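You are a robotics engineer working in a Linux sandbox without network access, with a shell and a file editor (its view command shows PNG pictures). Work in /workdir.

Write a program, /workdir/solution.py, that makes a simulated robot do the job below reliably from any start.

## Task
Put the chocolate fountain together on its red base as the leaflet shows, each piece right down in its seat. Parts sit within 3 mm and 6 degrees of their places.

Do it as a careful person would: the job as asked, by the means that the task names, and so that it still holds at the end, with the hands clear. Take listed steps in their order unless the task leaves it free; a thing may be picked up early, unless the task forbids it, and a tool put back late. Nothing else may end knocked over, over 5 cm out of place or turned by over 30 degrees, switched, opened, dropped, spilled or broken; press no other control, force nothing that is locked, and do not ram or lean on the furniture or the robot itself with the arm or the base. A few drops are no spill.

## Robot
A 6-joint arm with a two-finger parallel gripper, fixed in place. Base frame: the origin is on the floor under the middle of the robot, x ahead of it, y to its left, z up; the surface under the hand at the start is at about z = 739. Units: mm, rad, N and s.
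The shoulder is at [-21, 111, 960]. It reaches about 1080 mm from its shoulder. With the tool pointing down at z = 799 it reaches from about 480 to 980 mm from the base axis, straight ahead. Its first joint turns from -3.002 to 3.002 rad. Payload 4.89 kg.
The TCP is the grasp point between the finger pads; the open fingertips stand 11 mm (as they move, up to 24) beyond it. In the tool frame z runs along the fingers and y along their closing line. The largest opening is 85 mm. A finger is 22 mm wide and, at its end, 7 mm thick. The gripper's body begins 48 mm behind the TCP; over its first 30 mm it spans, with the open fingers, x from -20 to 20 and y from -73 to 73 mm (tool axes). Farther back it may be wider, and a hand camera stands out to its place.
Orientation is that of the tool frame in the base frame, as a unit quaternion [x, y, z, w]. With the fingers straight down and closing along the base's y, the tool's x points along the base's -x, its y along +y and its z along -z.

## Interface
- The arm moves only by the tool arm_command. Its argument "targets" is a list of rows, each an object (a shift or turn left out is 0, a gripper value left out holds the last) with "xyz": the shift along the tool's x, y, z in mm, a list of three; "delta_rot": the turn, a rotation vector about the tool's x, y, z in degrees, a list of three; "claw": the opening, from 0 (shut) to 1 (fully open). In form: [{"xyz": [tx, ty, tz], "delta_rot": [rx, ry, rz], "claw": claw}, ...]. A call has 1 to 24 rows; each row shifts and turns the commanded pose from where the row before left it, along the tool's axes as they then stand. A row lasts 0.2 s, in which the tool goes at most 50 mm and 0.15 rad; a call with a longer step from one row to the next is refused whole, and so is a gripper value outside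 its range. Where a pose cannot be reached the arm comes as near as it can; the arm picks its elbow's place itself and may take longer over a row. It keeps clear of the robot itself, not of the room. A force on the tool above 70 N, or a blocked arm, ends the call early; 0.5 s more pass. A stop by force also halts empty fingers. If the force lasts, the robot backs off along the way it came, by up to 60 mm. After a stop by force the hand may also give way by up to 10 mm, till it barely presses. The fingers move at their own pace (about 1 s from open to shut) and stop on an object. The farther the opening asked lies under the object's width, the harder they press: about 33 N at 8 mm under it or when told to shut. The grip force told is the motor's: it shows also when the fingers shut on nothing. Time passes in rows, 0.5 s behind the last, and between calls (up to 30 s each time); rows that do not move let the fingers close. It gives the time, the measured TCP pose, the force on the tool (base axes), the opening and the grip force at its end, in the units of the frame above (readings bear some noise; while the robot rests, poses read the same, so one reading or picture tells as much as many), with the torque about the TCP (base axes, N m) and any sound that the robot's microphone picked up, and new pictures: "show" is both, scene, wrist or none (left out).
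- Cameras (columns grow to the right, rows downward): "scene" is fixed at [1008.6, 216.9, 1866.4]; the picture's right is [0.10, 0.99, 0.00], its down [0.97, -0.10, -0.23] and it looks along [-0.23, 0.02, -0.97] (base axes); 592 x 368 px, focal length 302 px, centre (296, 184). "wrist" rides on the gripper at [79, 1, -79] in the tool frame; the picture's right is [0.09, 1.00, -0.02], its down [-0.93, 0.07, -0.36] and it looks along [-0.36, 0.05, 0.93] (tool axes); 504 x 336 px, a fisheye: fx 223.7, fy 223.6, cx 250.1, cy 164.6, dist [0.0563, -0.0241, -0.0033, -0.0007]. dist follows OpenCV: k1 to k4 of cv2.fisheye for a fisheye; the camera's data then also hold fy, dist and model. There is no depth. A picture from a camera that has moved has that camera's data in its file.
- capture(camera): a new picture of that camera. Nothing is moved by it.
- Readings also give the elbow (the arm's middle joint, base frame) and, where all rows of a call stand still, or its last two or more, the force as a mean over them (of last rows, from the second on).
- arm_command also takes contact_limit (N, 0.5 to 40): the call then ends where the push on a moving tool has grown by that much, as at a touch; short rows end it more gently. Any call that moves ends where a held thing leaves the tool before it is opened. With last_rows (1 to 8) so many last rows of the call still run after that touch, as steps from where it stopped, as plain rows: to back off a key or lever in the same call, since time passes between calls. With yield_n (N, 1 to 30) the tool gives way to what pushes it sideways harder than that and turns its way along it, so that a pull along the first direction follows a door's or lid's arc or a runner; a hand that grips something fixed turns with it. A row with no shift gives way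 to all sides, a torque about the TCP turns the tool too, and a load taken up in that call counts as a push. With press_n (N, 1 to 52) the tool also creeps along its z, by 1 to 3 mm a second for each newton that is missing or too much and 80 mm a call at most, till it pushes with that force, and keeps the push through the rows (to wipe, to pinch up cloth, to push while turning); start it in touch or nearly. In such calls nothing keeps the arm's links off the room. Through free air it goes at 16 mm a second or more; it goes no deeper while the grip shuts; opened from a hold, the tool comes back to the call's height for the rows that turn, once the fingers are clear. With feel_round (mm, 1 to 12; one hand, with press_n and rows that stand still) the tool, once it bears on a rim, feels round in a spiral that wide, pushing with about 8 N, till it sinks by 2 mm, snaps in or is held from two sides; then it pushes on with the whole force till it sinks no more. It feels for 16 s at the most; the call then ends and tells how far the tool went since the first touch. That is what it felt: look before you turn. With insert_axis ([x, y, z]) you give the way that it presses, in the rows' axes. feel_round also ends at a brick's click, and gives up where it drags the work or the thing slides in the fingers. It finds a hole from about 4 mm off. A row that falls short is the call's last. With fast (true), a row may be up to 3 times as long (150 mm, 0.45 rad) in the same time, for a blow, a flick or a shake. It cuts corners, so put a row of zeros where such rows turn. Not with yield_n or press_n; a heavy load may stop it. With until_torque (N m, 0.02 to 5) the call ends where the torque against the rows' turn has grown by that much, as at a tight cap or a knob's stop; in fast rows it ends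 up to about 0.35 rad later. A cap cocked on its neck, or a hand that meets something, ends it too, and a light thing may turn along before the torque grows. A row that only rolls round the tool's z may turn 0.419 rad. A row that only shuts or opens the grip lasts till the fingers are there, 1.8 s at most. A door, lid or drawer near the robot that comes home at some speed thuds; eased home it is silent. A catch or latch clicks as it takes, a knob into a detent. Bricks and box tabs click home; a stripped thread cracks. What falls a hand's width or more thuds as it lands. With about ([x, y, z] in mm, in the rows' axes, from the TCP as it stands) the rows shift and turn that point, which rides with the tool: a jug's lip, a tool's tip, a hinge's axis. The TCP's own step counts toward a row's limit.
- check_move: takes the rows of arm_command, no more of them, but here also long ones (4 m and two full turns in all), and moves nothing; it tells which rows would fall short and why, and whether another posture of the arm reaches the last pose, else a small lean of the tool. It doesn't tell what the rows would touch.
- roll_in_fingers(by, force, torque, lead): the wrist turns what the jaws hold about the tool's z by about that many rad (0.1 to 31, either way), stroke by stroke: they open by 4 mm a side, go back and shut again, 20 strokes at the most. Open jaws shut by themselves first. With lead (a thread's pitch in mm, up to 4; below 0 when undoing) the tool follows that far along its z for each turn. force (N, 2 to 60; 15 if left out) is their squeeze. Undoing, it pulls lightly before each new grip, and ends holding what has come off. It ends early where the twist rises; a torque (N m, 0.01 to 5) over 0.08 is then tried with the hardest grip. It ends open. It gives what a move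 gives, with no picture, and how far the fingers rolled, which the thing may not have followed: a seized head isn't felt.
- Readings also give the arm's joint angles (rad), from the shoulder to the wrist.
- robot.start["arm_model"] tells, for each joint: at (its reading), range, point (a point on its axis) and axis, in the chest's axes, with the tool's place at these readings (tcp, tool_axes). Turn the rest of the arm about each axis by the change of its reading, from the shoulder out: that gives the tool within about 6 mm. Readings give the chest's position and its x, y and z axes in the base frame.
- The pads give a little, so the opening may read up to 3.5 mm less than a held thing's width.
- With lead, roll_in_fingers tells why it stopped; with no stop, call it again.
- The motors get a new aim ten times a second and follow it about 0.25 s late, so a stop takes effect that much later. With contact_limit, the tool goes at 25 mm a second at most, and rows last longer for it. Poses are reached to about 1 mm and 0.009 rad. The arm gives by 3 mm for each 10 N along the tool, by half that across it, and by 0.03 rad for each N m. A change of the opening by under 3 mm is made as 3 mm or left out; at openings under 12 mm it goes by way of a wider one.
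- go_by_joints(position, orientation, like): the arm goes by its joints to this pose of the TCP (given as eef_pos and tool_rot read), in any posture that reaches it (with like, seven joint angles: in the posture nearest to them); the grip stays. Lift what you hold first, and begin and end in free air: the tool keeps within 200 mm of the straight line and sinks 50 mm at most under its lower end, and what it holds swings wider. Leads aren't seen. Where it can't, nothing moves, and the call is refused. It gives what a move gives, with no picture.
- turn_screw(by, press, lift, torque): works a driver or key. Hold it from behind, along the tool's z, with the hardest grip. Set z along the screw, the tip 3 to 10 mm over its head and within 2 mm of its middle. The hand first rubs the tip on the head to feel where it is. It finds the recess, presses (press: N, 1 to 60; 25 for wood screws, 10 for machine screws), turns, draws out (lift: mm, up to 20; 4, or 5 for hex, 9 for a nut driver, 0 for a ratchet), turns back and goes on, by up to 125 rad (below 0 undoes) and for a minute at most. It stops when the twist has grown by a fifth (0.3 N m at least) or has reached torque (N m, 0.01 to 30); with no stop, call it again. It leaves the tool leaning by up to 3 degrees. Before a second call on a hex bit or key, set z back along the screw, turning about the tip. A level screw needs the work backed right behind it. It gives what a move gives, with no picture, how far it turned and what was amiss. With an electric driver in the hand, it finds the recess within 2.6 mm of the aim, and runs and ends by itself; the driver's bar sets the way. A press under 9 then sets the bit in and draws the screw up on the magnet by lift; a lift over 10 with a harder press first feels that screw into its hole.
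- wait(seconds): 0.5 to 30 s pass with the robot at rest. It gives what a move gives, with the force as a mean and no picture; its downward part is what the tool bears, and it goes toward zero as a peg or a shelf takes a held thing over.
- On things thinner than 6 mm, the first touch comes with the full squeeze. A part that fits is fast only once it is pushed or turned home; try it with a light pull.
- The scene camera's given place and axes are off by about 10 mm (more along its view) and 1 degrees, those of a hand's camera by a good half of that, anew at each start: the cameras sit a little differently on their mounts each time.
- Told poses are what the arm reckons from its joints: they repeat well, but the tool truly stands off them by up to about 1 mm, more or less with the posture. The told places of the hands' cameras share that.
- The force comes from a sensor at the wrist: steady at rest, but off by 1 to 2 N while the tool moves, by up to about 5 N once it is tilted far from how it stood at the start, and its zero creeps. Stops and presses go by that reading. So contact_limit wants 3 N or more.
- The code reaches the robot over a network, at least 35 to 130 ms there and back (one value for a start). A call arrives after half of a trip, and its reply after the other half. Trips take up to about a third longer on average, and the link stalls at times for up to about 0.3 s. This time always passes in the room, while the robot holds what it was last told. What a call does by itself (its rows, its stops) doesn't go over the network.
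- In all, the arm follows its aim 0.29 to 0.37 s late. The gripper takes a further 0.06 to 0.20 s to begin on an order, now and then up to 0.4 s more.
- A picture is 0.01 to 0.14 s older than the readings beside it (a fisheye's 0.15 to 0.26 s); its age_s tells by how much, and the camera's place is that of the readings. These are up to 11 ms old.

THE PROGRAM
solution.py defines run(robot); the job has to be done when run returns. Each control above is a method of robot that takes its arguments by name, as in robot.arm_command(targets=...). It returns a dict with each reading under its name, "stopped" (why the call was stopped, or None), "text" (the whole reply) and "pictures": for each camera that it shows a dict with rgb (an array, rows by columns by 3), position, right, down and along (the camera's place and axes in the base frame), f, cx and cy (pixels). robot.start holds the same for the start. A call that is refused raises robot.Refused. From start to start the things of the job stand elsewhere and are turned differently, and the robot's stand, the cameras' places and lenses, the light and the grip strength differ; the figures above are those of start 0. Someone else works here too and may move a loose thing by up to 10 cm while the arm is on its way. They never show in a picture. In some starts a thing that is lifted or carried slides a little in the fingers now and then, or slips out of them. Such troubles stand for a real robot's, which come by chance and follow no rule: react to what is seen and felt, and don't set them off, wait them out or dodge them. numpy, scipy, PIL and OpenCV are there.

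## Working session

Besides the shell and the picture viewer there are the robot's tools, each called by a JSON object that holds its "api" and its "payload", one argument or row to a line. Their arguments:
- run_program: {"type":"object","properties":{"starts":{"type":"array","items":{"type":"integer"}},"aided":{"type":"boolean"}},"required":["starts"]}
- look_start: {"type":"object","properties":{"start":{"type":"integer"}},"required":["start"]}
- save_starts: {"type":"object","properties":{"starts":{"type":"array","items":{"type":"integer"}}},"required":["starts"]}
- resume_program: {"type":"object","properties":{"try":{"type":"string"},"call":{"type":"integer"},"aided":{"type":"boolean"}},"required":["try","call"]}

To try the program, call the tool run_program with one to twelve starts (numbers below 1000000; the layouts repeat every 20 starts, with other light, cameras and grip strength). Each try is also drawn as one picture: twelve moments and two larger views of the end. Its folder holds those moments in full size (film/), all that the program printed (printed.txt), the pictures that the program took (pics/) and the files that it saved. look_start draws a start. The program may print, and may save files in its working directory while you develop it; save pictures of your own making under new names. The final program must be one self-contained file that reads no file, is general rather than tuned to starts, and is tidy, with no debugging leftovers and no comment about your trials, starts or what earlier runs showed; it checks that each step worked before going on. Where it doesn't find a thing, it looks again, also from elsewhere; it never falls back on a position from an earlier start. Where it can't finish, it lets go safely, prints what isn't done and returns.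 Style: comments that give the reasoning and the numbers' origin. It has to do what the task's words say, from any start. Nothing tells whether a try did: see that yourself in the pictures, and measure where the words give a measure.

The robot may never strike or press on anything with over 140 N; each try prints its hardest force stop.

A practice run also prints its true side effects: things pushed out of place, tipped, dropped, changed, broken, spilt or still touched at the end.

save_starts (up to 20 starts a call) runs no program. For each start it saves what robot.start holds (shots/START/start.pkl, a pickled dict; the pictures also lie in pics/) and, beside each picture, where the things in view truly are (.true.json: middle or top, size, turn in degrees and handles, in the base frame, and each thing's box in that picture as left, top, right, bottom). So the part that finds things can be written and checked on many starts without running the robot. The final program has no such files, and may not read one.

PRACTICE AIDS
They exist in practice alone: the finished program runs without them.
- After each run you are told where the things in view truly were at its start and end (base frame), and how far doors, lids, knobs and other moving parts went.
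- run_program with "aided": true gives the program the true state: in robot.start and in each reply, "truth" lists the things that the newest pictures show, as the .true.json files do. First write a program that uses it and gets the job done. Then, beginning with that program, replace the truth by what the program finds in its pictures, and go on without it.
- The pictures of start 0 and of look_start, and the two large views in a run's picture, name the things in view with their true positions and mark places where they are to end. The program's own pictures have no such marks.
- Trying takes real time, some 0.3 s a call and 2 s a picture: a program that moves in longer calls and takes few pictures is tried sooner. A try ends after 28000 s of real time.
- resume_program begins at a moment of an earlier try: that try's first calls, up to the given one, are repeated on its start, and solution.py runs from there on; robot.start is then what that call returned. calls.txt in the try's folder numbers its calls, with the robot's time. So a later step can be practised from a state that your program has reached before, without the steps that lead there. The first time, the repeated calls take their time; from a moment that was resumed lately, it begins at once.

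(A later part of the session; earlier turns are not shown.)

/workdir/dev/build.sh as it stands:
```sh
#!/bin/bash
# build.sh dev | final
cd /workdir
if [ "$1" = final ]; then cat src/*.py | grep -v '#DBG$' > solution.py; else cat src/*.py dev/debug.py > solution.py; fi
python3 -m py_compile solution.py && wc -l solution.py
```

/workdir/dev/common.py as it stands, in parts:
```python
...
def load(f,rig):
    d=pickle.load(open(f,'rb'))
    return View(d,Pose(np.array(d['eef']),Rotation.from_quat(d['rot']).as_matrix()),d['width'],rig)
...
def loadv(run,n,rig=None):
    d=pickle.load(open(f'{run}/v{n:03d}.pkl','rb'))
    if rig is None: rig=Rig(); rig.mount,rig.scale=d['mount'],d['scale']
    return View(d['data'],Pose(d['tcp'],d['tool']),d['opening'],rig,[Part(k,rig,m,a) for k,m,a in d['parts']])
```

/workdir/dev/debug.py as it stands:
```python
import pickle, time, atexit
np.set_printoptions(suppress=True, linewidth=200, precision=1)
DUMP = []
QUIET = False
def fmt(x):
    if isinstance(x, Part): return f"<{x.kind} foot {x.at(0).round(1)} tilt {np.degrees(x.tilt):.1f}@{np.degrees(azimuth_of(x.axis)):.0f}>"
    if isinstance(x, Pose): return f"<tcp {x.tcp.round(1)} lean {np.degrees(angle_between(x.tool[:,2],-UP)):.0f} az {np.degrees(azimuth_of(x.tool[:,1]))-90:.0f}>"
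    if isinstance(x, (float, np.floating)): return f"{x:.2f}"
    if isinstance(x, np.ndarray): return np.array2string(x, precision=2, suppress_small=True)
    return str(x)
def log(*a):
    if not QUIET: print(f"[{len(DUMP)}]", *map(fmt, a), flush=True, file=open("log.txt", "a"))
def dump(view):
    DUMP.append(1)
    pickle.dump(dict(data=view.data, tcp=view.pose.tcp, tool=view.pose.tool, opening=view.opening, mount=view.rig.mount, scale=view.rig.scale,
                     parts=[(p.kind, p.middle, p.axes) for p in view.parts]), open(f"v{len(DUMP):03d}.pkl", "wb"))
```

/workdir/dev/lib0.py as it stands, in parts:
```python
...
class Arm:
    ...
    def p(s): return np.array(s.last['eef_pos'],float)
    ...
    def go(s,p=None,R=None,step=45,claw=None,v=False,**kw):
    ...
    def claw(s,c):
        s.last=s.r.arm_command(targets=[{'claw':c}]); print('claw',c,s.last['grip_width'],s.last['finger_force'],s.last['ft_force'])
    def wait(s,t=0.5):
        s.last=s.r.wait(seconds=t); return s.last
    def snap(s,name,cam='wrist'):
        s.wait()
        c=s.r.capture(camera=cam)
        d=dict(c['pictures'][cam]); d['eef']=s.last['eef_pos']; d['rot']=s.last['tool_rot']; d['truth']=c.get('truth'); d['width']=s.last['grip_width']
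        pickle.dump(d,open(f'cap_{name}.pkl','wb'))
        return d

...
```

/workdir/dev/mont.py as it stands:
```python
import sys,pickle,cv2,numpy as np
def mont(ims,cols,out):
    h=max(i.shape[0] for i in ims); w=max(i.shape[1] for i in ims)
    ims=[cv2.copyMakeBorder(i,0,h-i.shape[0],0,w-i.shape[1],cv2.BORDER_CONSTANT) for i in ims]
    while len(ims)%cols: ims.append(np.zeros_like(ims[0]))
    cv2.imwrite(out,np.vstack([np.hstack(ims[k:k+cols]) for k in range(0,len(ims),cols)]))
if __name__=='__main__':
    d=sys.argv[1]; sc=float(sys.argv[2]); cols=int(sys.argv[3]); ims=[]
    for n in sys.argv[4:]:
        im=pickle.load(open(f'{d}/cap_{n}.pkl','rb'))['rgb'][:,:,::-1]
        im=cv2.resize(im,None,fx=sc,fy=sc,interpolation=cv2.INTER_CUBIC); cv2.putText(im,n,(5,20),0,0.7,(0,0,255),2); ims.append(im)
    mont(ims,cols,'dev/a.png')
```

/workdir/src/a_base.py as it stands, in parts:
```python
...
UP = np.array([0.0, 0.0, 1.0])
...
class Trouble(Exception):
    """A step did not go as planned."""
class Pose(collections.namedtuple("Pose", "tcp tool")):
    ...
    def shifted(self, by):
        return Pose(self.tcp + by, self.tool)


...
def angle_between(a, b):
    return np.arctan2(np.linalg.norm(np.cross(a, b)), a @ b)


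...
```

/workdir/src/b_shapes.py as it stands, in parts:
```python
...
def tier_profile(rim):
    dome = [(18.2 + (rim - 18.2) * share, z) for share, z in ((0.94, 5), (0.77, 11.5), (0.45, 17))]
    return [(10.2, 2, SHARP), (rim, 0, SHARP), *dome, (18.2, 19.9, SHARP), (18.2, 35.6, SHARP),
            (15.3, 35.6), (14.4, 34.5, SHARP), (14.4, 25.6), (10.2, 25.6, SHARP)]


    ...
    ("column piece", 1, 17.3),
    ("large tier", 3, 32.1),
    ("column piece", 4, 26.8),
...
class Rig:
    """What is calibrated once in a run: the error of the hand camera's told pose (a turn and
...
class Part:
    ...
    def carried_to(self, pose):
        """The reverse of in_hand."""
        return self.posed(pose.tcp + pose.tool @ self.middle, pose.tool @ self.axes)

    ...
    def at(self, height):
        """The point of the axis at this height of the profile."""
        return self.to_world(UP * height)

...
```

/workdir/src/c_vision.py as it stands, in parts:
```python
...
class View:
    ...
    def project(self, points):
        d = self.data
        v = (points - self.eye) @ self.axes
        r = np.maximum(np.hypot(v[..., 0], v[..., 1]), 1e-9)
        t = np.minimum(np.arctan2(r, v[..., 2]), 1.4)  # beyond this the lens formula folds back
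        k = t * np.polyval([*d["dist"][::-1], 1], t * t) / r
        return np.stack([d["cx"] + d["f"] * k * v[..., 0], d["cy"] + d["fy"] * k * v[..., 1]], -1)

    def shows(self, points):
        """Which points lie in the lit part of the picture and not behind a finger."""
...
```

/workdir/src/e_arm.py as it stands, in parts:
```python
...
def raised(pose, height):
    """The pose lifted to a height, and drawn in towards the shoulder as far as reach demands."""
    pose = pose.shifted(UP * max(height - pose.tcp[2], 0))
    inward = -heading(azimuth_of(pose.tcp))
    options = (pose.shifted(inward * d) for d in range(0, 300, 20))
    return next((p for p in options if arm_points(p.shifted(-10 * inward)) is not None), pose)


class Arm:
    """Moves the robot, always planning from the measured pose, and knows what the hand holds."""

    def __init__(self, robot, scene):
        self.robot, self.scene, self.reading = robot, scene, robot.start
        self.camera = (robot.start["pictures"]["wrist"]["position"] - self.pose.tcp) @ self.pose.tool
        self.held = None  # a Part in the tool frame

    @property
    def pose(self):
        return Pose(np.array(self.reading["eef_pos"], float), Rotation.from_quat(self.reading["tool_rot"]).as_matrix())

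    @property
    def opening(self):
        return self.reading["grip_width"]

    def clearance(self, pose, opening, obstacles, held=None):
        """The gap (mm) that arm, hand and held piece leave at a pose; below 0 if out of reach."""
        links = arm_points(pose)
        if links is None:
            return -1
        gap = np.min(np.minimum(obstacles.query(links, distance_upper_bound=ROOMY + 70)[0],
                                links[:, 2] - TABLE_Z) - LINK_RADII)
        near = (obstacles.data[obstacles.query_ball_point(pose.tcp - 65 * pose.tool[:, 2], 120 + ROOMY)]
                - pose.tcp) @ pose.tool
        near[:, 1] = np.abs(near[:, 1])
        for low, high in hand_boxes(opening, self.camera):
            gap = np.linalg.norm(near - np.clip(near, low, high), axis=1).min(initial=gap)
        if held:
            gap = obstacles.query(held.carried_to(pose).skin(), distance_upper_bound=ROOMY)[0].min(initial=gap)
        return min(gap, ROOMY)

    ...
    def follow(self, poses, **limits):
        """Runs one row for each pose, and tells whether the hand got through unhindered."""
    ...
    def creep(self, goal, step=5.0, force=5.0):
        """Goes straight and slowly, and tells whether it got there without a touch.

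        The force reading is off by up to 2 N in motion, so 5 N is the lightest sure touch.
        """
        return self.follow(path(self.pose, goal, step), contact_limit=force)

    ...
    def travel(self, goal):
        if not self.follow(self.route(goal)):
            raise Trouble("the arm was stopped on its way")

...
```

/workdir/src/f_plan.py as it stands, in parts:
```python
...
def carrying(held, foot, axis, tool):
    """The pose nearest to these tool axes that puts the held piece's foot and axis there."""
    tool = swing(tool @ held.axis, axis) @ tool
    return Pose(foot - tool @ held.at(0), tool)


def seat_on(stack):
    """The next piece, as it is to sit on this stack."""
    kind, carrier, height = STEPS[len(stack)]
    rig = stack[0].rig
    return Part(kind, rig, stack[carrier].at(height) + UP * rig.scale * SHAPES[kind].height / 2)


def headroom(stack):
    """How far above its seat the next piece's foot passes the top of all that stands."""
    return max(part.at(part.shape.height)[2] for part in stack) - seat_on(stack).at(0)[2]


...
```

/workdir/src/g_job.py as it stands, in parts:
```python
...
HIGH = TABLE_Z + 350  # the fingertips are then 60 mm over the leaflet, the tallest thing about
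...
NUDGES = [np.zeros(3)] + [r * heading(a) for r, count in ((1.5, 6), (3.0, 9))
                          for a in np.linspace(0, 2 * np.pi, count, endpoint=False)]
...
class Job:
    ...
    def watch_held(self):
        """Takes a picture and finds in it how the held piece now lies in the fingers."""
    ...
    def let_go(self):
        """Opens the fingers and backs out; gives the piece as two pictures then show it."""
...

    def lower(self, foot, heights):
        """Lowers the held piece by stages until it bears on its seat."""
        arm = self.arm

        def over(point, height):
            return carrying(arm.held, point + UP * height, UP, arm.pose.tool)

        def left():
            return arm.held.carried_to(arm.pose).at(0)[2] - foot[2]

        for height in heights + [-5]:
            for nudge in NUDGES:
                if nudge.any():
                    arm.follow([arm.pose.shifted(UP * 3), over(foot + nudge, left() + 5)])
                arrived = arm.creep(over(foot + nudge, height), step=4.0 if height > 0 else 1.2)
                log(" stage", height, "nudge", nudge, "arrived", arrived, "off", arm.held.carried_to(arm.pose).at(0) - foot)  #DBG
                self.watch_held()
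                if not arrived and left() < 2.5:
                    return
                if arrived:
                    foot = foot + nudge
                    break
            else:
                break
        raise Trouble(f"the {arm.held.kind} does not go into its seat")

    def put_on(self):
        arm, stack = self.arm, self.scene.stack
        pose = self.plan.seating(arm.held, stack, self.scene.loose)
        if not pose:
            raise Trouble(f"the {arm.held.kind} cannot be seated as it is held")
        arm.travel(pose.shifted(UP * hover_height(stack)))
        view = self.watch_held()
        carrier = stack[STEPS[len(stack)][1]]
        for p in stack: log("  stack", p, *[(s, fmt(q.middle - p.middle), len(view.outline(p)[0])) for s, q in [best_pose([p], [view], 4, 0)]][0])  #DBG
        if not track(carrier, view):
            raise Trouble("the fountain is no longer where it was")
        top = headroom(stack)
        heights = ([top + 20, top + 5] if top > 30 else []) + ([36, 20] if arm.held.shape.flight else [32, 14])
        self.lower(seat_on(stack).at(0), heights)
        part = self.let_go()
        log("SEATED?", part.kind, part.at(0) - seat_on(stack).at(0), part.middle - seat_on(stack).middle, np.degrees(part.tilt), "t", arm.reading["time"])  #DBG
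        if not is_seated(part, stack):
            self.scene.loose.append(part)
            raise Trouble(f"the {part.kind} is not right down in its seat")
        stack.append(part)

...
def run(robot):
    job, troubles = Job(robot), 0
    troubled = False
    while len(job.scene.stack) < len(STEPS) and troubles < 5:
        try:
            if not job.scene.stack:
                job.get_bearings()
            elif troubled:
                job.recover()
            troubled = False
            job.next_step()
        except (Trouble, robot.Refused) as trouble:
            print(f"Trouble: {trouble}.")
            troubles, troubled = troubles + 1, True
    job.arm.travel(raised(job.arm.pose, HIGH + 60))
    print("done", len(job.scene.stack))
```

View /workdir/dev/a.png

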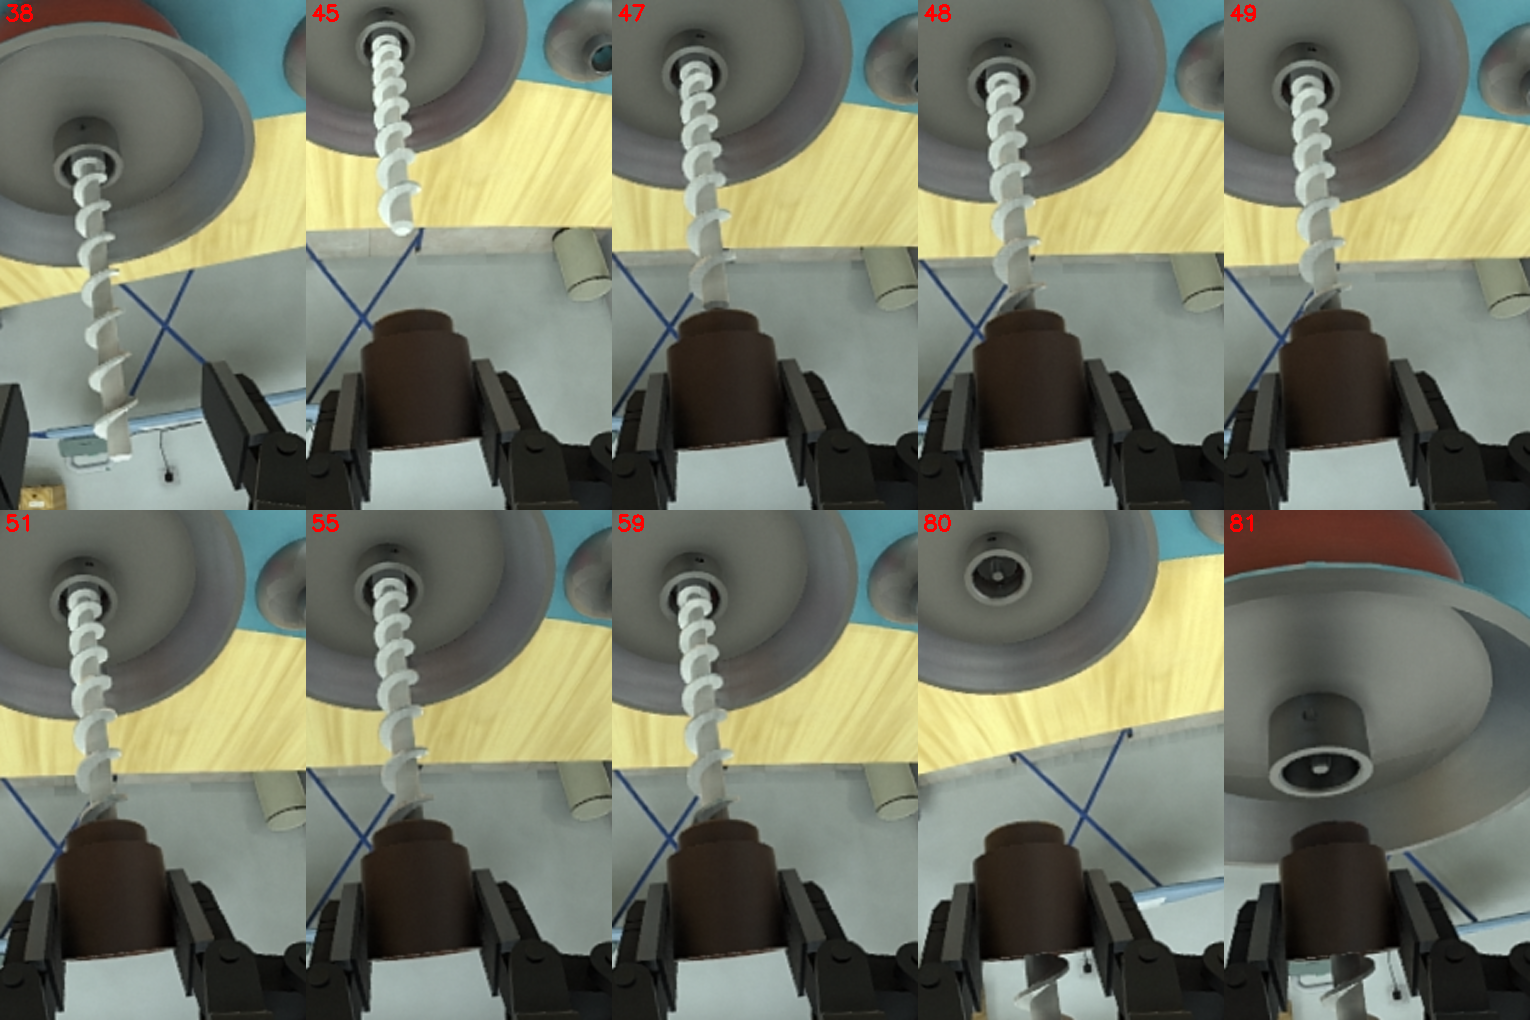

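```bash
cd /workdir && ls runs/006_start13 | head -50 | tr '\n' ' '; cat runs/007_start13/printed.txt | grep -v "^go\|^claw" | cut -c1-170 | sed -n 1,60p; cat > /tmp/q.py <<'E'
exec(open('dev/common.py').read())
rig=Rig(); rig.mount=np.array([-4.02e-3,12.55e-3,14.64e-3,4.87,0.66,-4.39])
V=[load(f,rig) for f in sorted(glob.glob('runs/006_start13/cap_*.pkl')+glob.glob('runs/008_start13/cap_*.pkl'))]
V=[v for v in V if 'dist' in v.data]+[loadv('runs/011_start13',n,rig) for n in range(1,15)]
ims=[]
for f in [(694.6,-201.3,753.4),(802.5,-228.9,742.5),(850,303.7,753.4),(696.3,352.5,753.6)]:
    c=np.array(f)+UP*25
    vs=sorted([v for v in V if v.shows(c)],key=lambda v:angle_between(v.eye-c,UP)+np.linalg.norm(v.eye-c)/1000)[:4]
    for v in vs:
        px=v.project(c); r=int(30*v.data['f']/np.linalg.norm(v.eye-c))
        im=cv2.getRectSubPix(np.ascontiguousarray(v.data['rgb'][:,:,::-1]),(2*r,2*r),tuple(px))
        im=(255*(cv2.resize(im,(280,280),interpolation=cv2.INTER_CUBIC)/255.)**0.6).astype(np.uint8); ims.append(im)
mont(ims,4,'dev/a.png')
E
python3 /tmp/q.py
```

```text
cal.npy calls.txt cap_L0.pkl cap_L1.pkl cap_L2.pkl cap_M0.pkl cap_M1.pkl cap_M2.pkl cap_Mheld0.pkl cap_Mheld1.pkl cap_Mpre.pkl cap_Mside.pkl cap_Mund1.pkl cap_Mund2.pkl cap_S0.pkl cap_S1.pkl cap_S2.pkl cap_base0.pkl cap_base1.pkl cap_base2.pkl cap_base3.pkl cap_base4.pkl cap_base5.pkl cap_base6.pkl cap_base7.pkl cap_basin0.pkl cap_basin1.pkl cap_basin2.pkl cap_basin3.pkl cap_col1.pkl cap_col2.pkl cap_crown0.pkl cap_crown1.pkl cap_crown2.pkl cap_hand_front.pkl cap_hand_front2.pkl cap_hand_side.pkl cap_hand_side2.pkl film film.png pics printed.txt solution.py == basin [613.0, -319.0, 772.0] [753.0, 791.0]
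weight [0.63, 0.05, -1.13] [-0.03, 0.08, 0.02] [ 0.45 -0.08 -0.1 ]
STOP stopped in row 19: the force on the tool changed by as much as was asked; the commanded pose now lies on the row's line, as far along as the tool got [736.1 -35.3 84
seat [ 0.15 -0.48  0.8 ] [0.55, 0.04, 0.51] [0.09, 0.09, 0.01]
    fountain basin [736.0, -35.0, 828.0] [810.0, 847.0] 0
== auger [579.0, 25.0, 836.0] [753.0, 918.0]
weight [0.57, -0.13, 0.16] [0.01, 0.1, 0.01] [0.05 1.02 0.  ]
STOP stopped in row 24: the force on the tool changed by as much as was asked; the commanded pose now lies on the row's line, as far along as the tool got [736.2 -34.1 95
seat [ 0.35  0.62 -0.6 ] [0.55, -0.3, 0.41] [0.03, 0.07, 0.01]
    fountain auger [736.0, -34.0, 901.0] [819.0, 984.0] 0
== c1 [695.0, -201.0, 774.0] [753.0, 795.0]
weight [0.4, -1.68, 0.62] [0.19, 0.13, 0.13] [ 0.31043667 -0.28        0.22540692]
STOP stopped in row 8: the force on the tool changed by as much as was asked; the commanded pose now lies on the row's line, as far along as the tool got [728.4 -34.1 911
STOP stopped in row 7: the force on the tool changed by as much as was asked; the commanded pose now lies on the row's line, as far along as the tool got [728.8 -33.5 908
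seat [-0.18956333  0.32       43.92540692] [0.74, -0.92, 0.89] [0.2, 0.13, 0.13]
    fountain auger [742.0, -55.0, 867.0] [807.0, 928.0] 52
    column piece [722.0, -32.0, 887.0] [858.0, 915.0] 32
== L [697.0, 353.0, 771.0] [753.0, 789.0]
weight [1.24, -1.5, -0.05] [0.15, 0.2, 0.08] [ 0.31043667  0.32       -0.07459308]
STOP stopped in row 24: the force on the tool changed by as much as was asked; the commanded pose now lies on the row's line, as far along as the tool got [727.9 -34.6 95
STOP stopped in row 11: the force on the tool changed by as much as was asked; the commanded pose now lies on the row's line, as far along as the tool got [727.1 -34.  94
seat [-1.38956333  0.62       40.82540692] [0.96, -1.09, 0.02] [0.16, 0.07, 0.12]
    fountain auger [726.0, -56.0, 867.0] [807.0, 928.0] 52
    large fountain tier [732.0, -35.0, 906.0] [863.0, 949.0] 19
== c2 [851.0, 304.0, 774.0] [753.0, 795.0]
weight [1.1, -1.38, 0.73] [0.15, 0.22, 0.08] [-0.18956333 -0.28       -0.27459308]
STOP stopped in row 20: the force on the tool changed by as much as was asked; the commanded pose now lies on the row's line, as far along as the tool got [728.4 -35.  96
STOP stopped in row 4: the force on the tool changed by as much as was asked; the commanded pose now lies on the row's line, as far along as the tool got [728.3 -34.8 966
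seat [-2.89563330e-01  2.00000000e-02  4.38254069e+01] [1.01, -1.42, 1.26] [0.2, 0.08, 0.13]
    fountain auger [726.0, -57.0, 868.0] [807.0, 929.0] 52
    column piece [710.0, -84.0, 835.0] [808.0, 863.0] 77
    column piece [734.0, -20.0, 937.0] [906.0, 968.0] 37
== M [779.0, 155.0, 771.0] [753.0, 789.0]
weight [0.75, -1.31, -0.44] [0.14, 0.1, 0.07] [ 0.61043667  0.52       -0.27459308]
STOP stopped in row 12: the force on the tool changed by as much as was asked; the commanded pose now lies on the row's line, as far along as the tool got [ 728.2  -33.9 
STOP stopped in row 4: the force on the tool changed by as much as was asked; the commanded pose now lies on the row's line, as far along as the tool got [ 728.   -33.8 1
seat [-0.48956333  1.02       40.22540692] [0.99, -1.56, 0.84] [0.2, 0.07, 0.09]
== c3 [803.0, -229.0, 763.0] [742.0, 783.0]
weight [0.98, -1.44, 0.14] [0.15, 0.13, 0.07] [-0.28956333  0.12       -0.07459308]
seat [ 0.61043667  0.02       -3.67459308] [1.33, -1.67, -0.06] [0.18, 0.14, 0.12]
    column piece [738.0, -20.0, 842.0] [811.0, 872.0] 32
== S [576.0, -149.0, 771.0] [753.0, 789.0]
weight [0.47, 0.35, -0.53] [-0.03, 0.12, 0.0] [0.55 0.12 0.6 ]
seat [ 0.15 -0.08 -4.4 ] [0.63, -0.43, -0.8] [0.08, 0.08, 0.01]
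== crown [799.0, -317.0, 757.0] [742.0, 772.0]
weight [0.46, -0.5, -0.54] [0.05, 0.08, 0.01] [ 0.05 -0.18  0.5 ]
seat [ 0.25 -0.48 -3.5 ] [0.39, 0.12, -0.27] [-0.02, 0.07, 0.0]
```

View /workdir/dev/a.png

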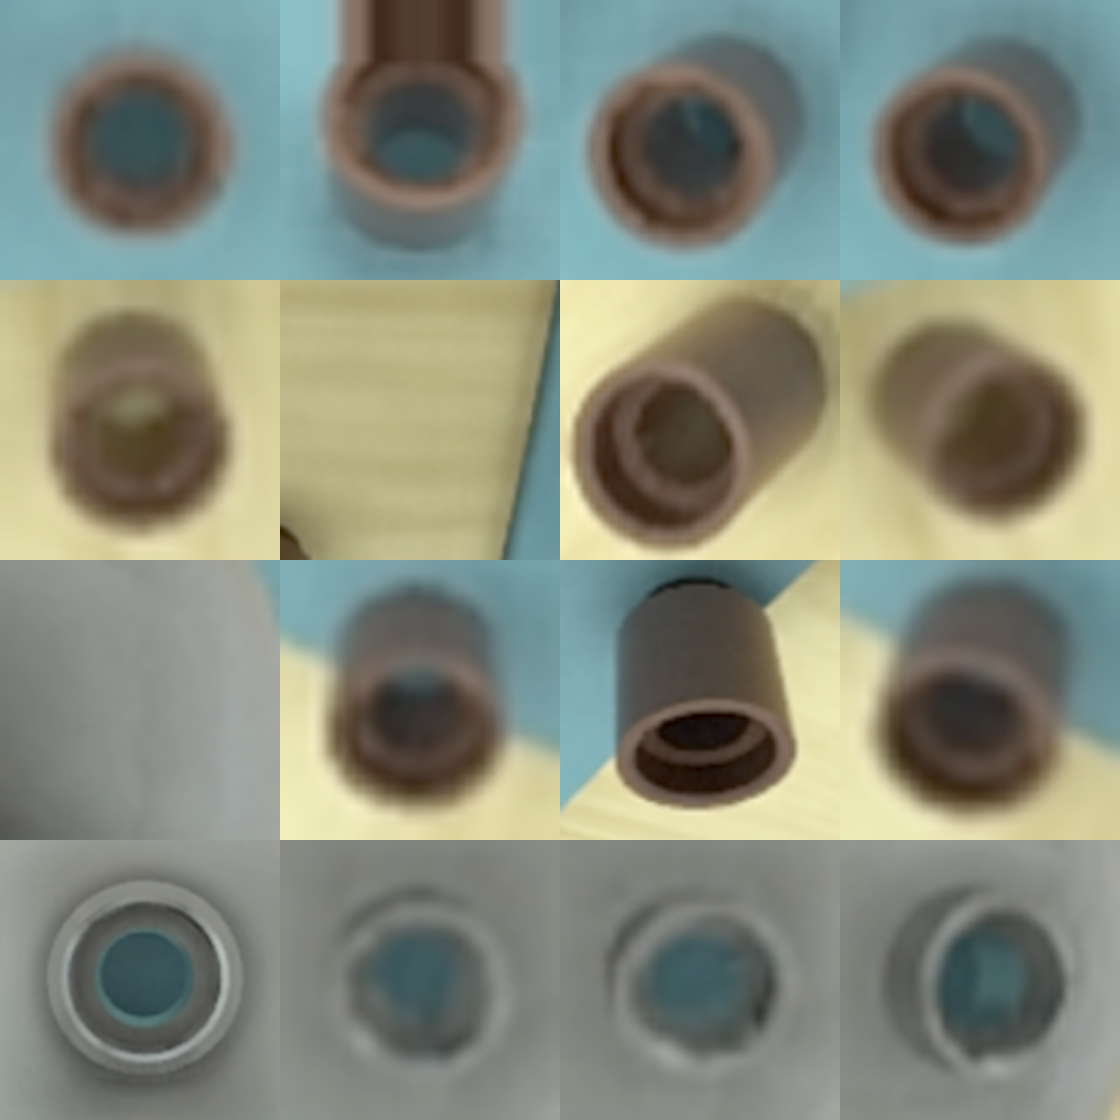

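```bash
cd /workdir && grep capture runs/011_start13/calls.txt | sed -n '48p;49p;97p;98p'; cat > dev/e5.py <<'E'
def run(robot):
    a=Arm(robot); U=np.array([0,0,1.])
    a.wait(); F0=np.array(a.last['mean force']); p0=a.p.copy(); R=a.R; print(p0,F0)
    for d in [8,11,13,15,17,20,25,30,40,50,70,60,50,100,140,150,156,160,163]:
        ok=a.go(p0-U*d,R,step=2,contact_limit=30); F=np.array(a.last['ft_force'])-F0
        a.wait(); print(d,(a.p-p0).round(1),F.round(1),(a.last['mean force']-F0).round(1))
        if d in (17,50,140,163): a.snap(str(d))
E
sed 's/ or np.linalg.norm(s.last\[.ft_force.\])>6//' dev/lib0.py > /tmp/l.py; cat /tmp/l.py dev/e5.py > solution.py
```

```text
149 211.5 s capture
152 214.4 s capture
318 421.8 s capture
321 426.9 s capture
```

{"api": "resume_program", "payload": {
  "try": "011_start13",
  "call": 149
}}

```text
start 13: the program ran to its end; ended at 277 s after 69 calls; force stops 0; side effects: cf column0 is still touched; picture: runs/012_start13/film.png
truly, at the start (base frame, mm): fountain motor base middle [736.0, -35.0, 794.0], turned 83.0 degrees; fountain basin middle [613.0, -319.0, 772.0], turned -40.0 degrees; fountain auger middle [579.0, 25.0, 836.0], turned 50.0 degrees; column piece middle [695.0, -201.0, 774.0], turned 118.0 degrees; large fountain tier middle [697.0, 353.0, 771.0], turned -63.0 degrees; column piece middle [850.0, 304.0, 774.0], turned 117.0 degrees; medium fountain tier middle [779.0, 155.0, 771.0], turned -1.0 degrees; column piece middle [803.0, -229.0, 763.0], turned 115.0 degrees; small fountain tier middle [576.0, -149.0, 771.0], turned -127.0 degrees; fountain crown middle [799.0, -317.0, 757.0], turned 135.0 degrees; chocolate fountain leaflet middle [457.0, 319.0, 875.0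], turned 81.0 degrees; teal parts board middle [677.0, -13.0, 755.0], turned 80.0 degrees
truly, at the end (base frame, mm): fountain motor base middle [736.0, -35.0, 794.0], turned 83.0 degrees; fountain basin middle [737.0, -35.0, 828.0], turned -17.0 degrees; fountain auger middle [736.0, -34.0, 901.0], turned -10.0 degrees; column piece middle [736.0, -35.0, 847.0], turned 69.0 degrees; large fountain tier middle [697.0, 353.0, 771.0], turned -63.0 degrees; column piece middle [851.0, 304.0, 774.0], turned 117.0 degrees; medium fountain tier middle [779.0, 155.0, 771.0], turned -1.0 degrees; column piece middle [803.0, -229.0, 763.0], turned 115.0 degrees; fountain crown middle [799.0, -317.0, 757.0], turned 135.0 degrees; teal parts board middle [677.0, -13.0, 755.0], turned 80.0 degrees; teal t-shirt middle [377.0, -177.0, 775.0], its own corners (two of the hem, then the upper outer ends) [[353.0, -162.0, 776.0], [367.0, -210.0, 743.0], [411.0, -120.0, 743.0], [408.0, -295.0, 743.0]], the middle of its top edge [421.0, -206.0, 744.0], 18% lying open; chocolate fountain leaflet middle [457.0, 319.0, 875.0], turned 81.0 degrees
[ 728.3  -33.9 1027. ] [ 1.15 -1.76 -0.14]
8 [ 0.5 -0.8 -8.1] [0.1 0.7 0.5] [0.1 0.8 0.5]
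11 [  0.3   0.2 -10.7] [0.2 0.4 0.5] [0.3 0.5 0.6]
13 [ -1.2   0.1 -13.1] [0.2 0.2 1.7] [0.2 0.2 2. ]
go [ 728.3  -33.9 1012. ] err [-0.2  0.   2. ] [0. 0. 0.] F [0.1, -1.5, 4.5] w 35.7 t 220.6
15 [ -0.1   0.  -13. ] [-1.   0.3  4.6] [-1.1  0.3  4.6]
go [ 728.3  -33.9 1010. ] err [-0.3  0.4  3.7] [-0.05 -0.4   0.11] F [0.8, -2.0, 11.7] w 35.7 t 223.0
17 [ -0.4   0.3 -13.3] [-0.3 -0.2 11.8] [-0.5 -0.2 12. ]
20 [  0.6  -0.5 -18.8] [ 0.2  0.1 13. ] [-0.4 -0.1 13.4]
25 [ -0.1   0.2 -25.3] [-0.5 -0.3 13.9] [-0.2 -0.4 13.6]
30 [  0.1  -0.1 -30.7] [-0.   0.2 12.7] [ 0.   0.1 12.7]
40 [ -0.2   0.  -38.9] [ 0.2  0.8 13.8] [ 0.1  0.5 13.9]
50 [ -0.1  -0.2 -51.1] [-1.2  1.  13.2] [-0.7  0.7 12.2]
70 [ -0.1  -0.2 -69. ] [ 0.4  0.9 14. ] [ 0.2  0.7 13.9]
go [728.3 -33.9 967. ] err [ 0.8 -0.8 -7.2] [-0.1   0.22 -0.04] F [0.7, -1.5, -0.3] w 35.7 t 245.5
60 [  0.9  -0.8 -66.9] [-0.4  0.3 -0.2] [-0.4  0.2 -0.1]
50 [  0.    0.8 -49.9] [-0.2  0.2 -0.1] [ 0.1 -0.  -0.2]
go [728.3 -33.9 927. ] err [-0.4  0.   7.5] [ 0.29 -0.77  0.48] F [2.2, -2.0, 13.8] w 35.7 t 257.9
100 [ -0.4   0.  -92.6] [ 1.1 -0.2 13.9] [ 0.8  0.1 14. ]
140 [-3.0e-01 -1.0e-01 -1.4e+02] [ 1.   1.9 13.8] [ 0.8  1.8 14. ]
150 [-1.000e-01  2.000e-01 -1.498e+02] [ 1.6  0.7 13.7] [ 1.5  1.  13.7]
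156 [ 1.000e-01  2.000e-01 -1.561e+02] [-0.6 -0.3 13.5] [-0.6 -0.3 13.6]
160 [   0.     0.2 -159.8] [ 2.1 -1.2 13.7] [ 1.8 -1.3 13.8]
163 [  -0.2   -0.4 -162.5] [ 0.8  1.4 14.5] [ 0.7  1.2 14.4]
```

```bash
cd /workdir
cat > dev/e5.py <<'E'
def run(robot):
    a=Arm(robot); U=np.array([0,0,1.])
    a.wait(); F0=np.array(a.last['mean force']); p0=a.p.copy(); R=a.R
    a.go(p0-U*16,R,step=1,contact_limit=6); print(a.p-p0); a.snap('a'); a.claw(0.72); a.snap('b'); a.go(a.p-45*R[:,2]); a.snap('c')
E
cat /tmp/l.py dev/e5.py > solution.py; python3 dev/mont.py runs/006_start13 1.5 2 Mund1 Mund2 Mside Mheld1
```

```text
(no output)
```

{"api": "resume_program", "payload": {
  "try": "011_start13",
  "call": 321
}}

```text
start 13: the program ran to its end; ended at 436 s after 12 calls; force stops 0; side effects: none; picture: runs/013_start13/film.png
truly, at the start (base frame, mm): fountain motor base middle [736.0, -35.0, 794.0], turned 83.0 degrees; fountain basin middle [613.0, -319.0, 772.0], turned -40.0 degrees; fountain auger middle [579.0, 25.0, 836.0], turned 50.0 degrees; column piece middle [695.0, -201.0, 774.0], turned 118.0 degrees; large fountain tier middle [697.0, 353.0, 771.0], turned -63.0 degrees; column piece middle [850.0, 304.0, 774.0], turned 117.0 degrees; medium fountain tier middle [779.0, 155.0, 771.0], turned -1.0 degrees; column piece middle [803.0, -229.0, 763.0], turned 115.0 degrees; small fountain tier middle [576.0, -149.0, 771.0], turned -127.0 degrees; fountain crown middle [799.0, -317.0, 757.0], turned 135.0 degrees; chocolate fountain leaflet middle [457.0, 319.0, 875.0], turned 81.0 degrees; teal parts board middle [677.0, -13.0, 755.0], turned 80.0 degrees
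truly, at the end (base frame, mm): fountain motor base middle [736.0, -35.0, 794.0], turned 83.0 degrees; fountain basin middle [737.0, -35.0, 828.0], turned -17.0 degrees; fountain auger middle [738.0, -35.0, 909.0], turned -34.0 degrees; large fountain tier middle [738.0, -35.0, 869.0], turned -162.0 degrees; column piece middle [850.0, 304.0, 774.0], turned 117.0 degrees; medium fountain tier middle [779.0, 155.0, 771.0], turned -1.0 degrees; column piece middle [803.0, -229.0, 763.0], turned 115.0 degrees; small fountain tier middle [576.0, -149.0, 771.0], turned -127.0 degrees; fountain crown middle [799.0, -317.0, 757.0], turned 135.0 degrees; teal parts board middle [677.0, -13.0, 755.0], turned 80.0 degrees; teal t-shirt middle [377.0, -177.0, 775.0], its own corners (two of the hem, then the upper outer ends) [[353.0, -162.0, 776.0], [367.0, -210.0, 743.0], [411.0, -120.0, 743.0], [408.0, -295.0, 743.0]], the middle of its top edge [421.0, -206.0, 744.0], 18% lying open; chocolate fountain leaflet middle [457.0, 319.0, 875.0], turned 81.0 degrees
STOP stopped in row 8: the force on the tool changed by as much as was asked; the commanded pose now lies on the row's line, as far along as the tool got [729.3 -31.6 898. ] [1.0, -2.0, 0.2]
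[ 0.   0.2 -2.6]
claw 0.72 61.2 0.0 [0.7, -2.0, 0.0]
```

View /workdir/dev/a.png

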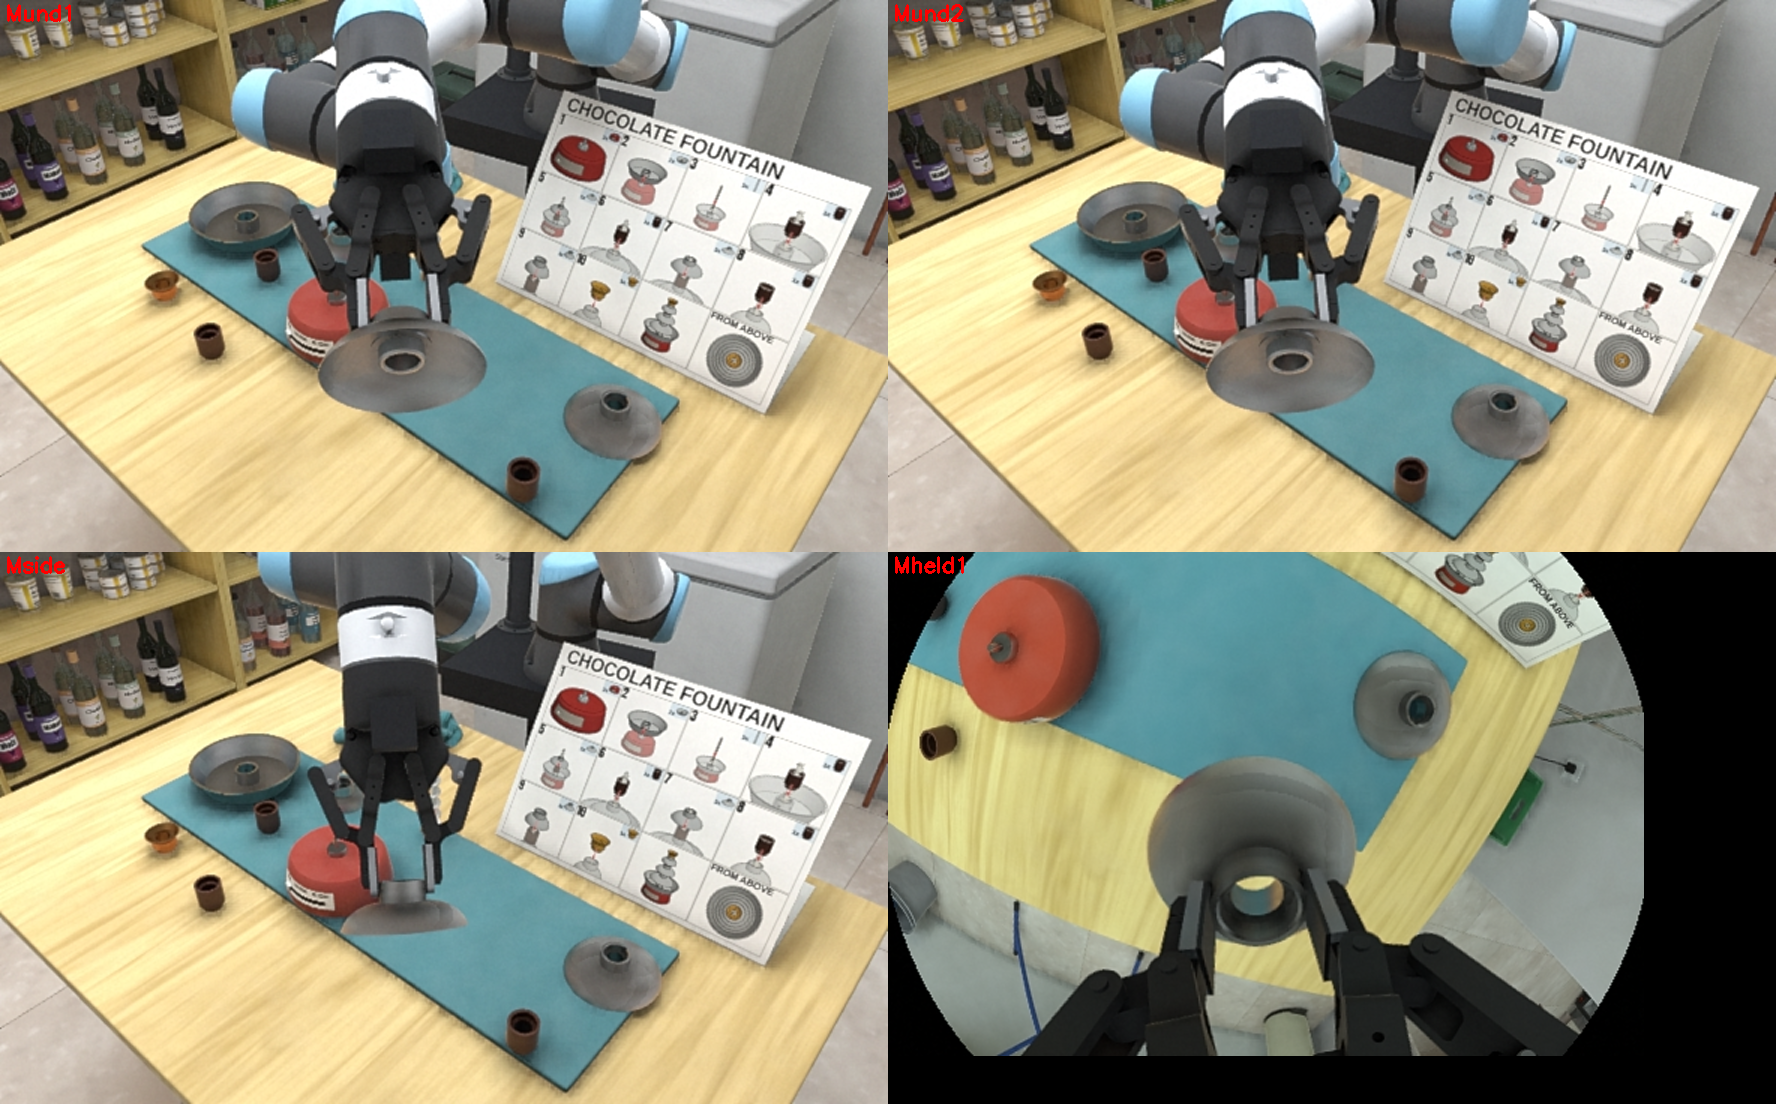

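```bash
cd /workdir && sed -i 's/, 32.1),/, 24.0),/; s/return \[(10.2, 2, SHARP), (rim/return [(10.2, 8, SHARP), (rim/' src/b_shapes.py && python3 - <<'E'
s=open('src/g_job.py').read()
old=s[s.index("    def lower(self"):s.index("    def put_on")]
new='''    def lower(self, foot, top):
        """Lowers the held piece until its foot bears on the seat; top is how far the auger stands over that."""
        arm = self.arm
        weight = arm.push
        fit_length = 15 if arm.held.kind == "auger" else 9  # of the shaft, or of a spigot

        def over(point, height):
            return carrying(arm.held, point + UP * height, UP, arm.pose.tool)

        def left():
            return arm.held.carried_to(arm.pose).at(0)[2] - foot[2]

        # Each stage mends the aim while it goes down, as that is when the arm is most exact.
        for height in ([top + 20, top + 5] if top > 30 else []) + [fit_length + 22, fit_length + 5, -5]:
            # A column may fit the auger snugly, and then takes a firm push all the way.  A socket
            # is first felt for lightly: pressed on a rim, a piece would turn in the fingers.
            light = 40 if height > 0 else max(arm.push - weight, 0) + 6
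            tries = [(nudge, light) for nudge in NUDGES[:7]] + [(nudge, light + 20) for nudge in NUDGES]
            for count, (nudge, force) in enumerate(tries):
                if count:
                    arm.follow([arm.pose.shifted(UP * 3), over(foot + nudge, left() + 4)])
                arrived = arm.creep(over(foot + nudge, height), 4.0 if height > 0 else 1.2, force + weight - arm.push)
                log(" stage", height, "nudge", nudge, force, "arrived", arrived, "off", arm.held.carried_to(arm.pose).at(0) - foot, "push", arm.push - weight)  #DBG
                if not arrived and 1 < left() < fit_length - 2.5:  # it has entered, but sits tight
                    arm.creep(arm.pose.shifted(UP * -(left() + 15)), 1.2, force + 20)
                    log(" firm", left())  #DBG
                self.watch_held()
                if height < 0 and abs(left()) < 2.5:
                    return
                if arrived:
                    foot = foot + nudge
                    break
            else:
                break
        raise Trouble(f"the {arm.held.kind} does not go into its seat")

'''
s=s.replace(old,new)
old=s[s.index("        top = headroom(stack)"):s.index("        part = self.let_go()\n        log(\"SEATED")]
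s=s.replace(old,"        self.lower(seat_on(stack).at(0), headroom(stack))\n")
s=s.replace("    job.arm.travel(raised(job.arm.pose, HIGH + 60))\n","    job.arm.creep(job.arm.pose.shifted(UP * 30))\n").replace("troubles < 5","troubles < 3").replace('''print(f"Trouble: {trouble}.")''','''print(f"Trouble: {trouble}.")
            log("TROUBLE", trouble)  #DBG''')
open('src/g_job.py','w').write(s)
s=open('src/e_arm.py').read()
s=s.replace('''    def clearance(self''','''    @property
    def push(self):
        """The upward force on the hand."""
        return self.reading["ft_force"][2]

    def clearance(self''').replace("contact_limit=force)","contact_limit=float(np.clip(force, 5, 40)))")
open('src/e_arm.py','w').write(s)
E
dev/build.sh dev
cat > dev/sum.sh <<'E'
#!/bin/bash
# short digest of runs
for d in "$@"; do echo "== $d"; python3 - $d <<'P'
import sys,re
L=open(sys.argv[1]+'/log.txt').read().splitlines(); out=[]; cur=''
num=lambda s:[float(x) for x in re.findall(r'-?\d+\.?\d*',s)]
for l in L:
    n=l[1:l.index(']')]; t=l[l.index(']')+1:].strip()
    if t.startswith('pick'): cur=f"[{n}] {t[6:9]} gap{num(t)[-1]:.0f} lean{num(t)[-3]:.0f}"; push=0
    elif t.startswith('stage'):
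        v=num(t)
        if v[-1]>4 and 'True' in t and not push: cur+=f' drag{v[-1]:.0f}'; push=1
        if 'False' in t: cur+=f' ({v[-4]:.1f},{v[-3]:.1f})@{v[-2]:.1f}'
    elif t.startswith('firm'): cur+=' '+t
    elif t.startswith('held'):
        v=num(t)
        if v[0]<0.5 or max(map(abs,v[1:4]))>1.8 or max(map(abs,v[4:7]))>2.5: cur+=f' [{n} held {v[0]} d{v[1]:.1f},{v[2]:.1f},{v[3]:.1f} r{v[5]:.0f}]'
    elif t.startswith('SEATED'): v=num(t); print(cur,f'=> {v[3]:.1f},{v[4]:.1f},{v[5]:.1f} tilt {v[6]:.1f}'); cur=''
    elif t.startswith('TROUBLE') or t.startswith('put down'): print(cur,f'[{n}]',t[:90]); cur=''
    elif t.startswith('track') and num(t)[-2]<0.35: print(f'[{n}]',t[:90])
print(cur)
P
done
E
chmod +x dev/sum.sh
```

```text
1227 solution.py
```

{"api": "run_program", "payload": {
  "starts": [13,10,11,12]
}}

```text
start 13: the program ran to its end; ended at 583 s after 426 calls; force stops 0; side effects: none; picture: runs/014_start13/film.png
truly, at the start (base frame, mm): fountain motor base middle [736.0, -35.0, 794.0], turned 83.0 degrees; fountain basin middle [613.0, -319.0, 772.0], turned -40.0 degrees; fountain auger middle [579.0, 25.0, 836.0], turned 50.0 degrees; column piece middle [695.0, -201.0, 774.0], turned 118.0 degrees; large fountain tier middle [697.0, 353.0, 771.0], turned -63.0 degrees; column piece middle [850.0, 304.0, 774.0], turned 117.0 degrees; medium fountain tier middle [779.0, 155.0, 771.0], turned -1.0 degrees; column piece middle [803.0, -229.0, 763.0], turned 115.0 degrees; small fountain tier middle [576.0, -149.0, 771.0], turned -127.0 degrees; fountain crown middle [799.0, -317.0, 757.0], turned 135.0 degrees; chocolate fountain leaflet middle [457.0, 319.0, 875.0], turned 81.0 degrees; teal parts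 board middle [677.0, -13.0, 755.0], turned 80.0 degrees
truly, at the end (base frame, mm): fountain motor base middle [737.0, -35.0, 794.0], turned 83.0 degrees; fountain basin middle [737.0, -35.0, 828.0], turned -3.0 degrees; large fountain tier middle [737.0, -35.0, 869.0], turned -141.0 degrees; medium fountain tier middle [737.0, -35.0, 920.0], turned 26.0 degrees; small fountain tier middle [737.0, -35.0, 971.0], turned 127.0 degrees; fountain crown middle [737.0, -35.0, 995.0], turned 151.0 degrees; teal parts board middle [677.0, -13.0, 755.0], turned 80.0 degrees
Trouble: the small tier is not to be seen.
done 10

start 10: the program ran to its end; ended at 616 s after 430 calls; force stops 0; side effects: none; picture: runs/014_start10/film.png
truly, at the start (base frame, mm): fountain motor base middle [683.0, 160.0, 800.0], turned -62.0 degrees; fountain basin middle [674.0, -166.0, 778.0], turned -131.0 degrees; fountain auger middle [556.0, 145.0, 843.0], turned -77.0 degrees; column piece middle [795.0, 23.0, 780.0], turned -106.0 degrees; large fountain tier middle [556.0, 437.0, 777.0], turned -153.0 degrees; column piece middle [643.0, 533.0, 780.0], turned -89.0 degrees; medium fountain tier middle [730.0, 386.0, 777.0], turned 69.0 degrees; column piece middle [870.0, -26.0, 769.0], turned -11.0 degrees; small fountain tier middle [668.0, -26.0, 777.0], turned -96.0 degrees; fountain crown middle [863.0, -137.0, 763.0], turned 48.0 degrees; chocolate fountain leaflet middle [359.0, 473.0, 880.0], turned 98.0 degrees; heated airer key middle [148.0, 867.0, 848.0], slid to -0.0 (shut 0.0, open 2.0)
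truly, at the end (base frame, mm): fountain motor base middle [683.0, 160.0, 800.0], turned -62.0 degrees; fountain basin middle [684.0, 159.0, 835.0], turned -66.0 degrees; large fountain tier middle [684.0, 159.0, 876.0], turned -86.0 degrees; medium fountain tier middle [684.0, 159.0, 928.0], turned 123.0 degrees; small fountain tier middle [684.0, 159.0, 980.0], turned -111.0 degrees; fountain crown middle [684.0, 159.0, 1004.0], turned 76.0 degrees; teal parts board middle [665.0, 137.0, 761.0], turned 96.0 degrees
truly, parts that move: heated airer key slides from 0 (shut) to 2 (open) mm: -0 at the start, -0 to -0 on the way, -0 at the end
Trouble: the medium tier is no longer where it was.
done 10

start 11: the program ran to its end; ended at 554 s after 377 calls; force stops 0; side effects: none; picture: runs/014_start11/film.png
truly, at the start (base frame, mm): fountain motor base middle [869.0, -63.0, 792.0], turned 86.0 degrees; fountain basin middle [700.0, -365.0, 770.0], turned -163.0 degrees; fountain auger middle [679.0, -65.0, 835.0], turned -19.0 degrees; column piece middle [848.0, -235.0, 772.0], turned -114.0 degrees; large fountain tier middle [776.0, 176.0, 769.0], turned 116.0 degrees; column piece middle [1020.0, 311.0, 760.0], turned -11.0 degrees; medium fountain tier middle [971.0, 129.0, 769.0], turned -102.0 degrees; column piece middle [882.0, -287.0, 772.0], turned -146.0 degrees; small fountain tier middle [691.0, -183.0, 769.0], turned -159.0 degrees; fountain crown middle [922.0, -402.0, 754.0], turned 132.0 degrees; teal t-shirt middle [484.0, -258.0, 772.0], its own corners (two of the hem, then the upper outer ends) [[460.0, -243.0, 773.0], [474.0, -291.0, 740.0], [520.0, -203.0, 740.0], [513.0, -377.0, 740.0]], the middle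 of its top edge [528.0, -289.0, 741.0], 18% lying open
truly, at the end (base frame, mm): fountain motor base middle [869.0, -63.0, 792.0], turned 86.0 degrees; fountain basin middle [869.0, -64.0, 827.0], turned -91.0 degrees; fountain auger middle [869.0, -63.0, 902.0], turned -42.0 degrees; large fountain tier middle [869.0, -63.0, 869.0], turned -143.0 degrees; column piece middle [1020.0, 311.0, 760.0], turned -11.0 degrees; medium fountain tier middle [869.0, -63.0, 921.0], turned -107.0 degrees; small fountain tier middle [691.0, -183.0, 769.0], turned -159.0 degrees; fountain crown middle [922.0, -402.0, 754.0], turned 132.0 degrees; chocolate fountain leaflet middle [579.0, 232.0, 872.0], turned 77.0 degrees
Trouble: the auger slipped out of the fingers.
Trouble: the column piece slipped out of the fingers.
Trouble: the hand cannot get at the column piece.
done 7

start 12: the program ran to its end; ended at 379 s after 260 calls; force stops 0; side effects: none; picture: runs/014_start12/film.png
truly, at the start (base frame, mm): fountain motor base middle [636.0, 428.0, 803.0], turned 56.0 degrees; fountain basin middle [631.0, 37.0, 780.0], turned -142.0 degrees; fountain auger middle [509.0, 334.0, 847.0], turned -86.0 degrees; column piece middle [688.0, 258.0, 782.0], turned -73.0 degrees; large fountain tier middle [502.0, 575.0, 779.0], turned -163.0 degrees; column piece middle [633.0, 819.0, 782.0], turned 132.0 degrees; medium fountain tier middle [655.0, 655.0, 779.0], turned -11.0 degrees; column piece middle [749.0, 127.0, 782.0], turned 31.0 degrees; small fountain tier middle [616.0, 210.0, 779.0], turned -151.0 degrees; fountain crown middle [853.0, 49.0, 764.0], turned 21.0 degrees; chocolate fountain leaflet middle [252.0, 635.0, 881.0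], turned 102.0 degrees; teal t-shirt middle [394.0, 72.0, 781.0], its own corners (two of the hem, then the upper outer ends) [[366.0, 75.0, 781.0], [398.0, 37.0, 749.0], [402.0, 137.0, 749.0], [470.0, -24.0, 749.0]], the middle of its top edge [447.0, 63.0, 749.0], 18% lying open
truly, at the end (base frame, mm): fountain motor base middle [636.0, 428.0, 803.0], turned 56.0 degrees; fountain basin middle [637.0, 429.0, 839.0], turned -61.0 degrees; fountain auger middle [636.0, 428.0, 917.0], turned -79.0 degrees; large fountain tier middle [636.0, 428.0, 882.0], turned -92.0 degrees; column piece middle [633.0, 819.0, 782.0], turned 132.0 degrees; medium fountain tier middle [655.0, 655.0, 779.0], turned -11.0 degrees; column piece middle [695.0, 299.0, 779.0], turned 31.0 degrees; small fountain tier middle [616.0, 210.0, 779.0], turned -151.0 degrees; fountain crown middle [853.0, 49.0, 764.0], turned 21.0 degrees; chocolate fountain leaflet middle [252.0, 635.0, 881.0], turned 102.0 degrees
Trouble: the column piece slipped out of the fingers.
Trouble: there is no clear way for the arm.
Trouble: the hand cannot get at the column piece.
done 5
```

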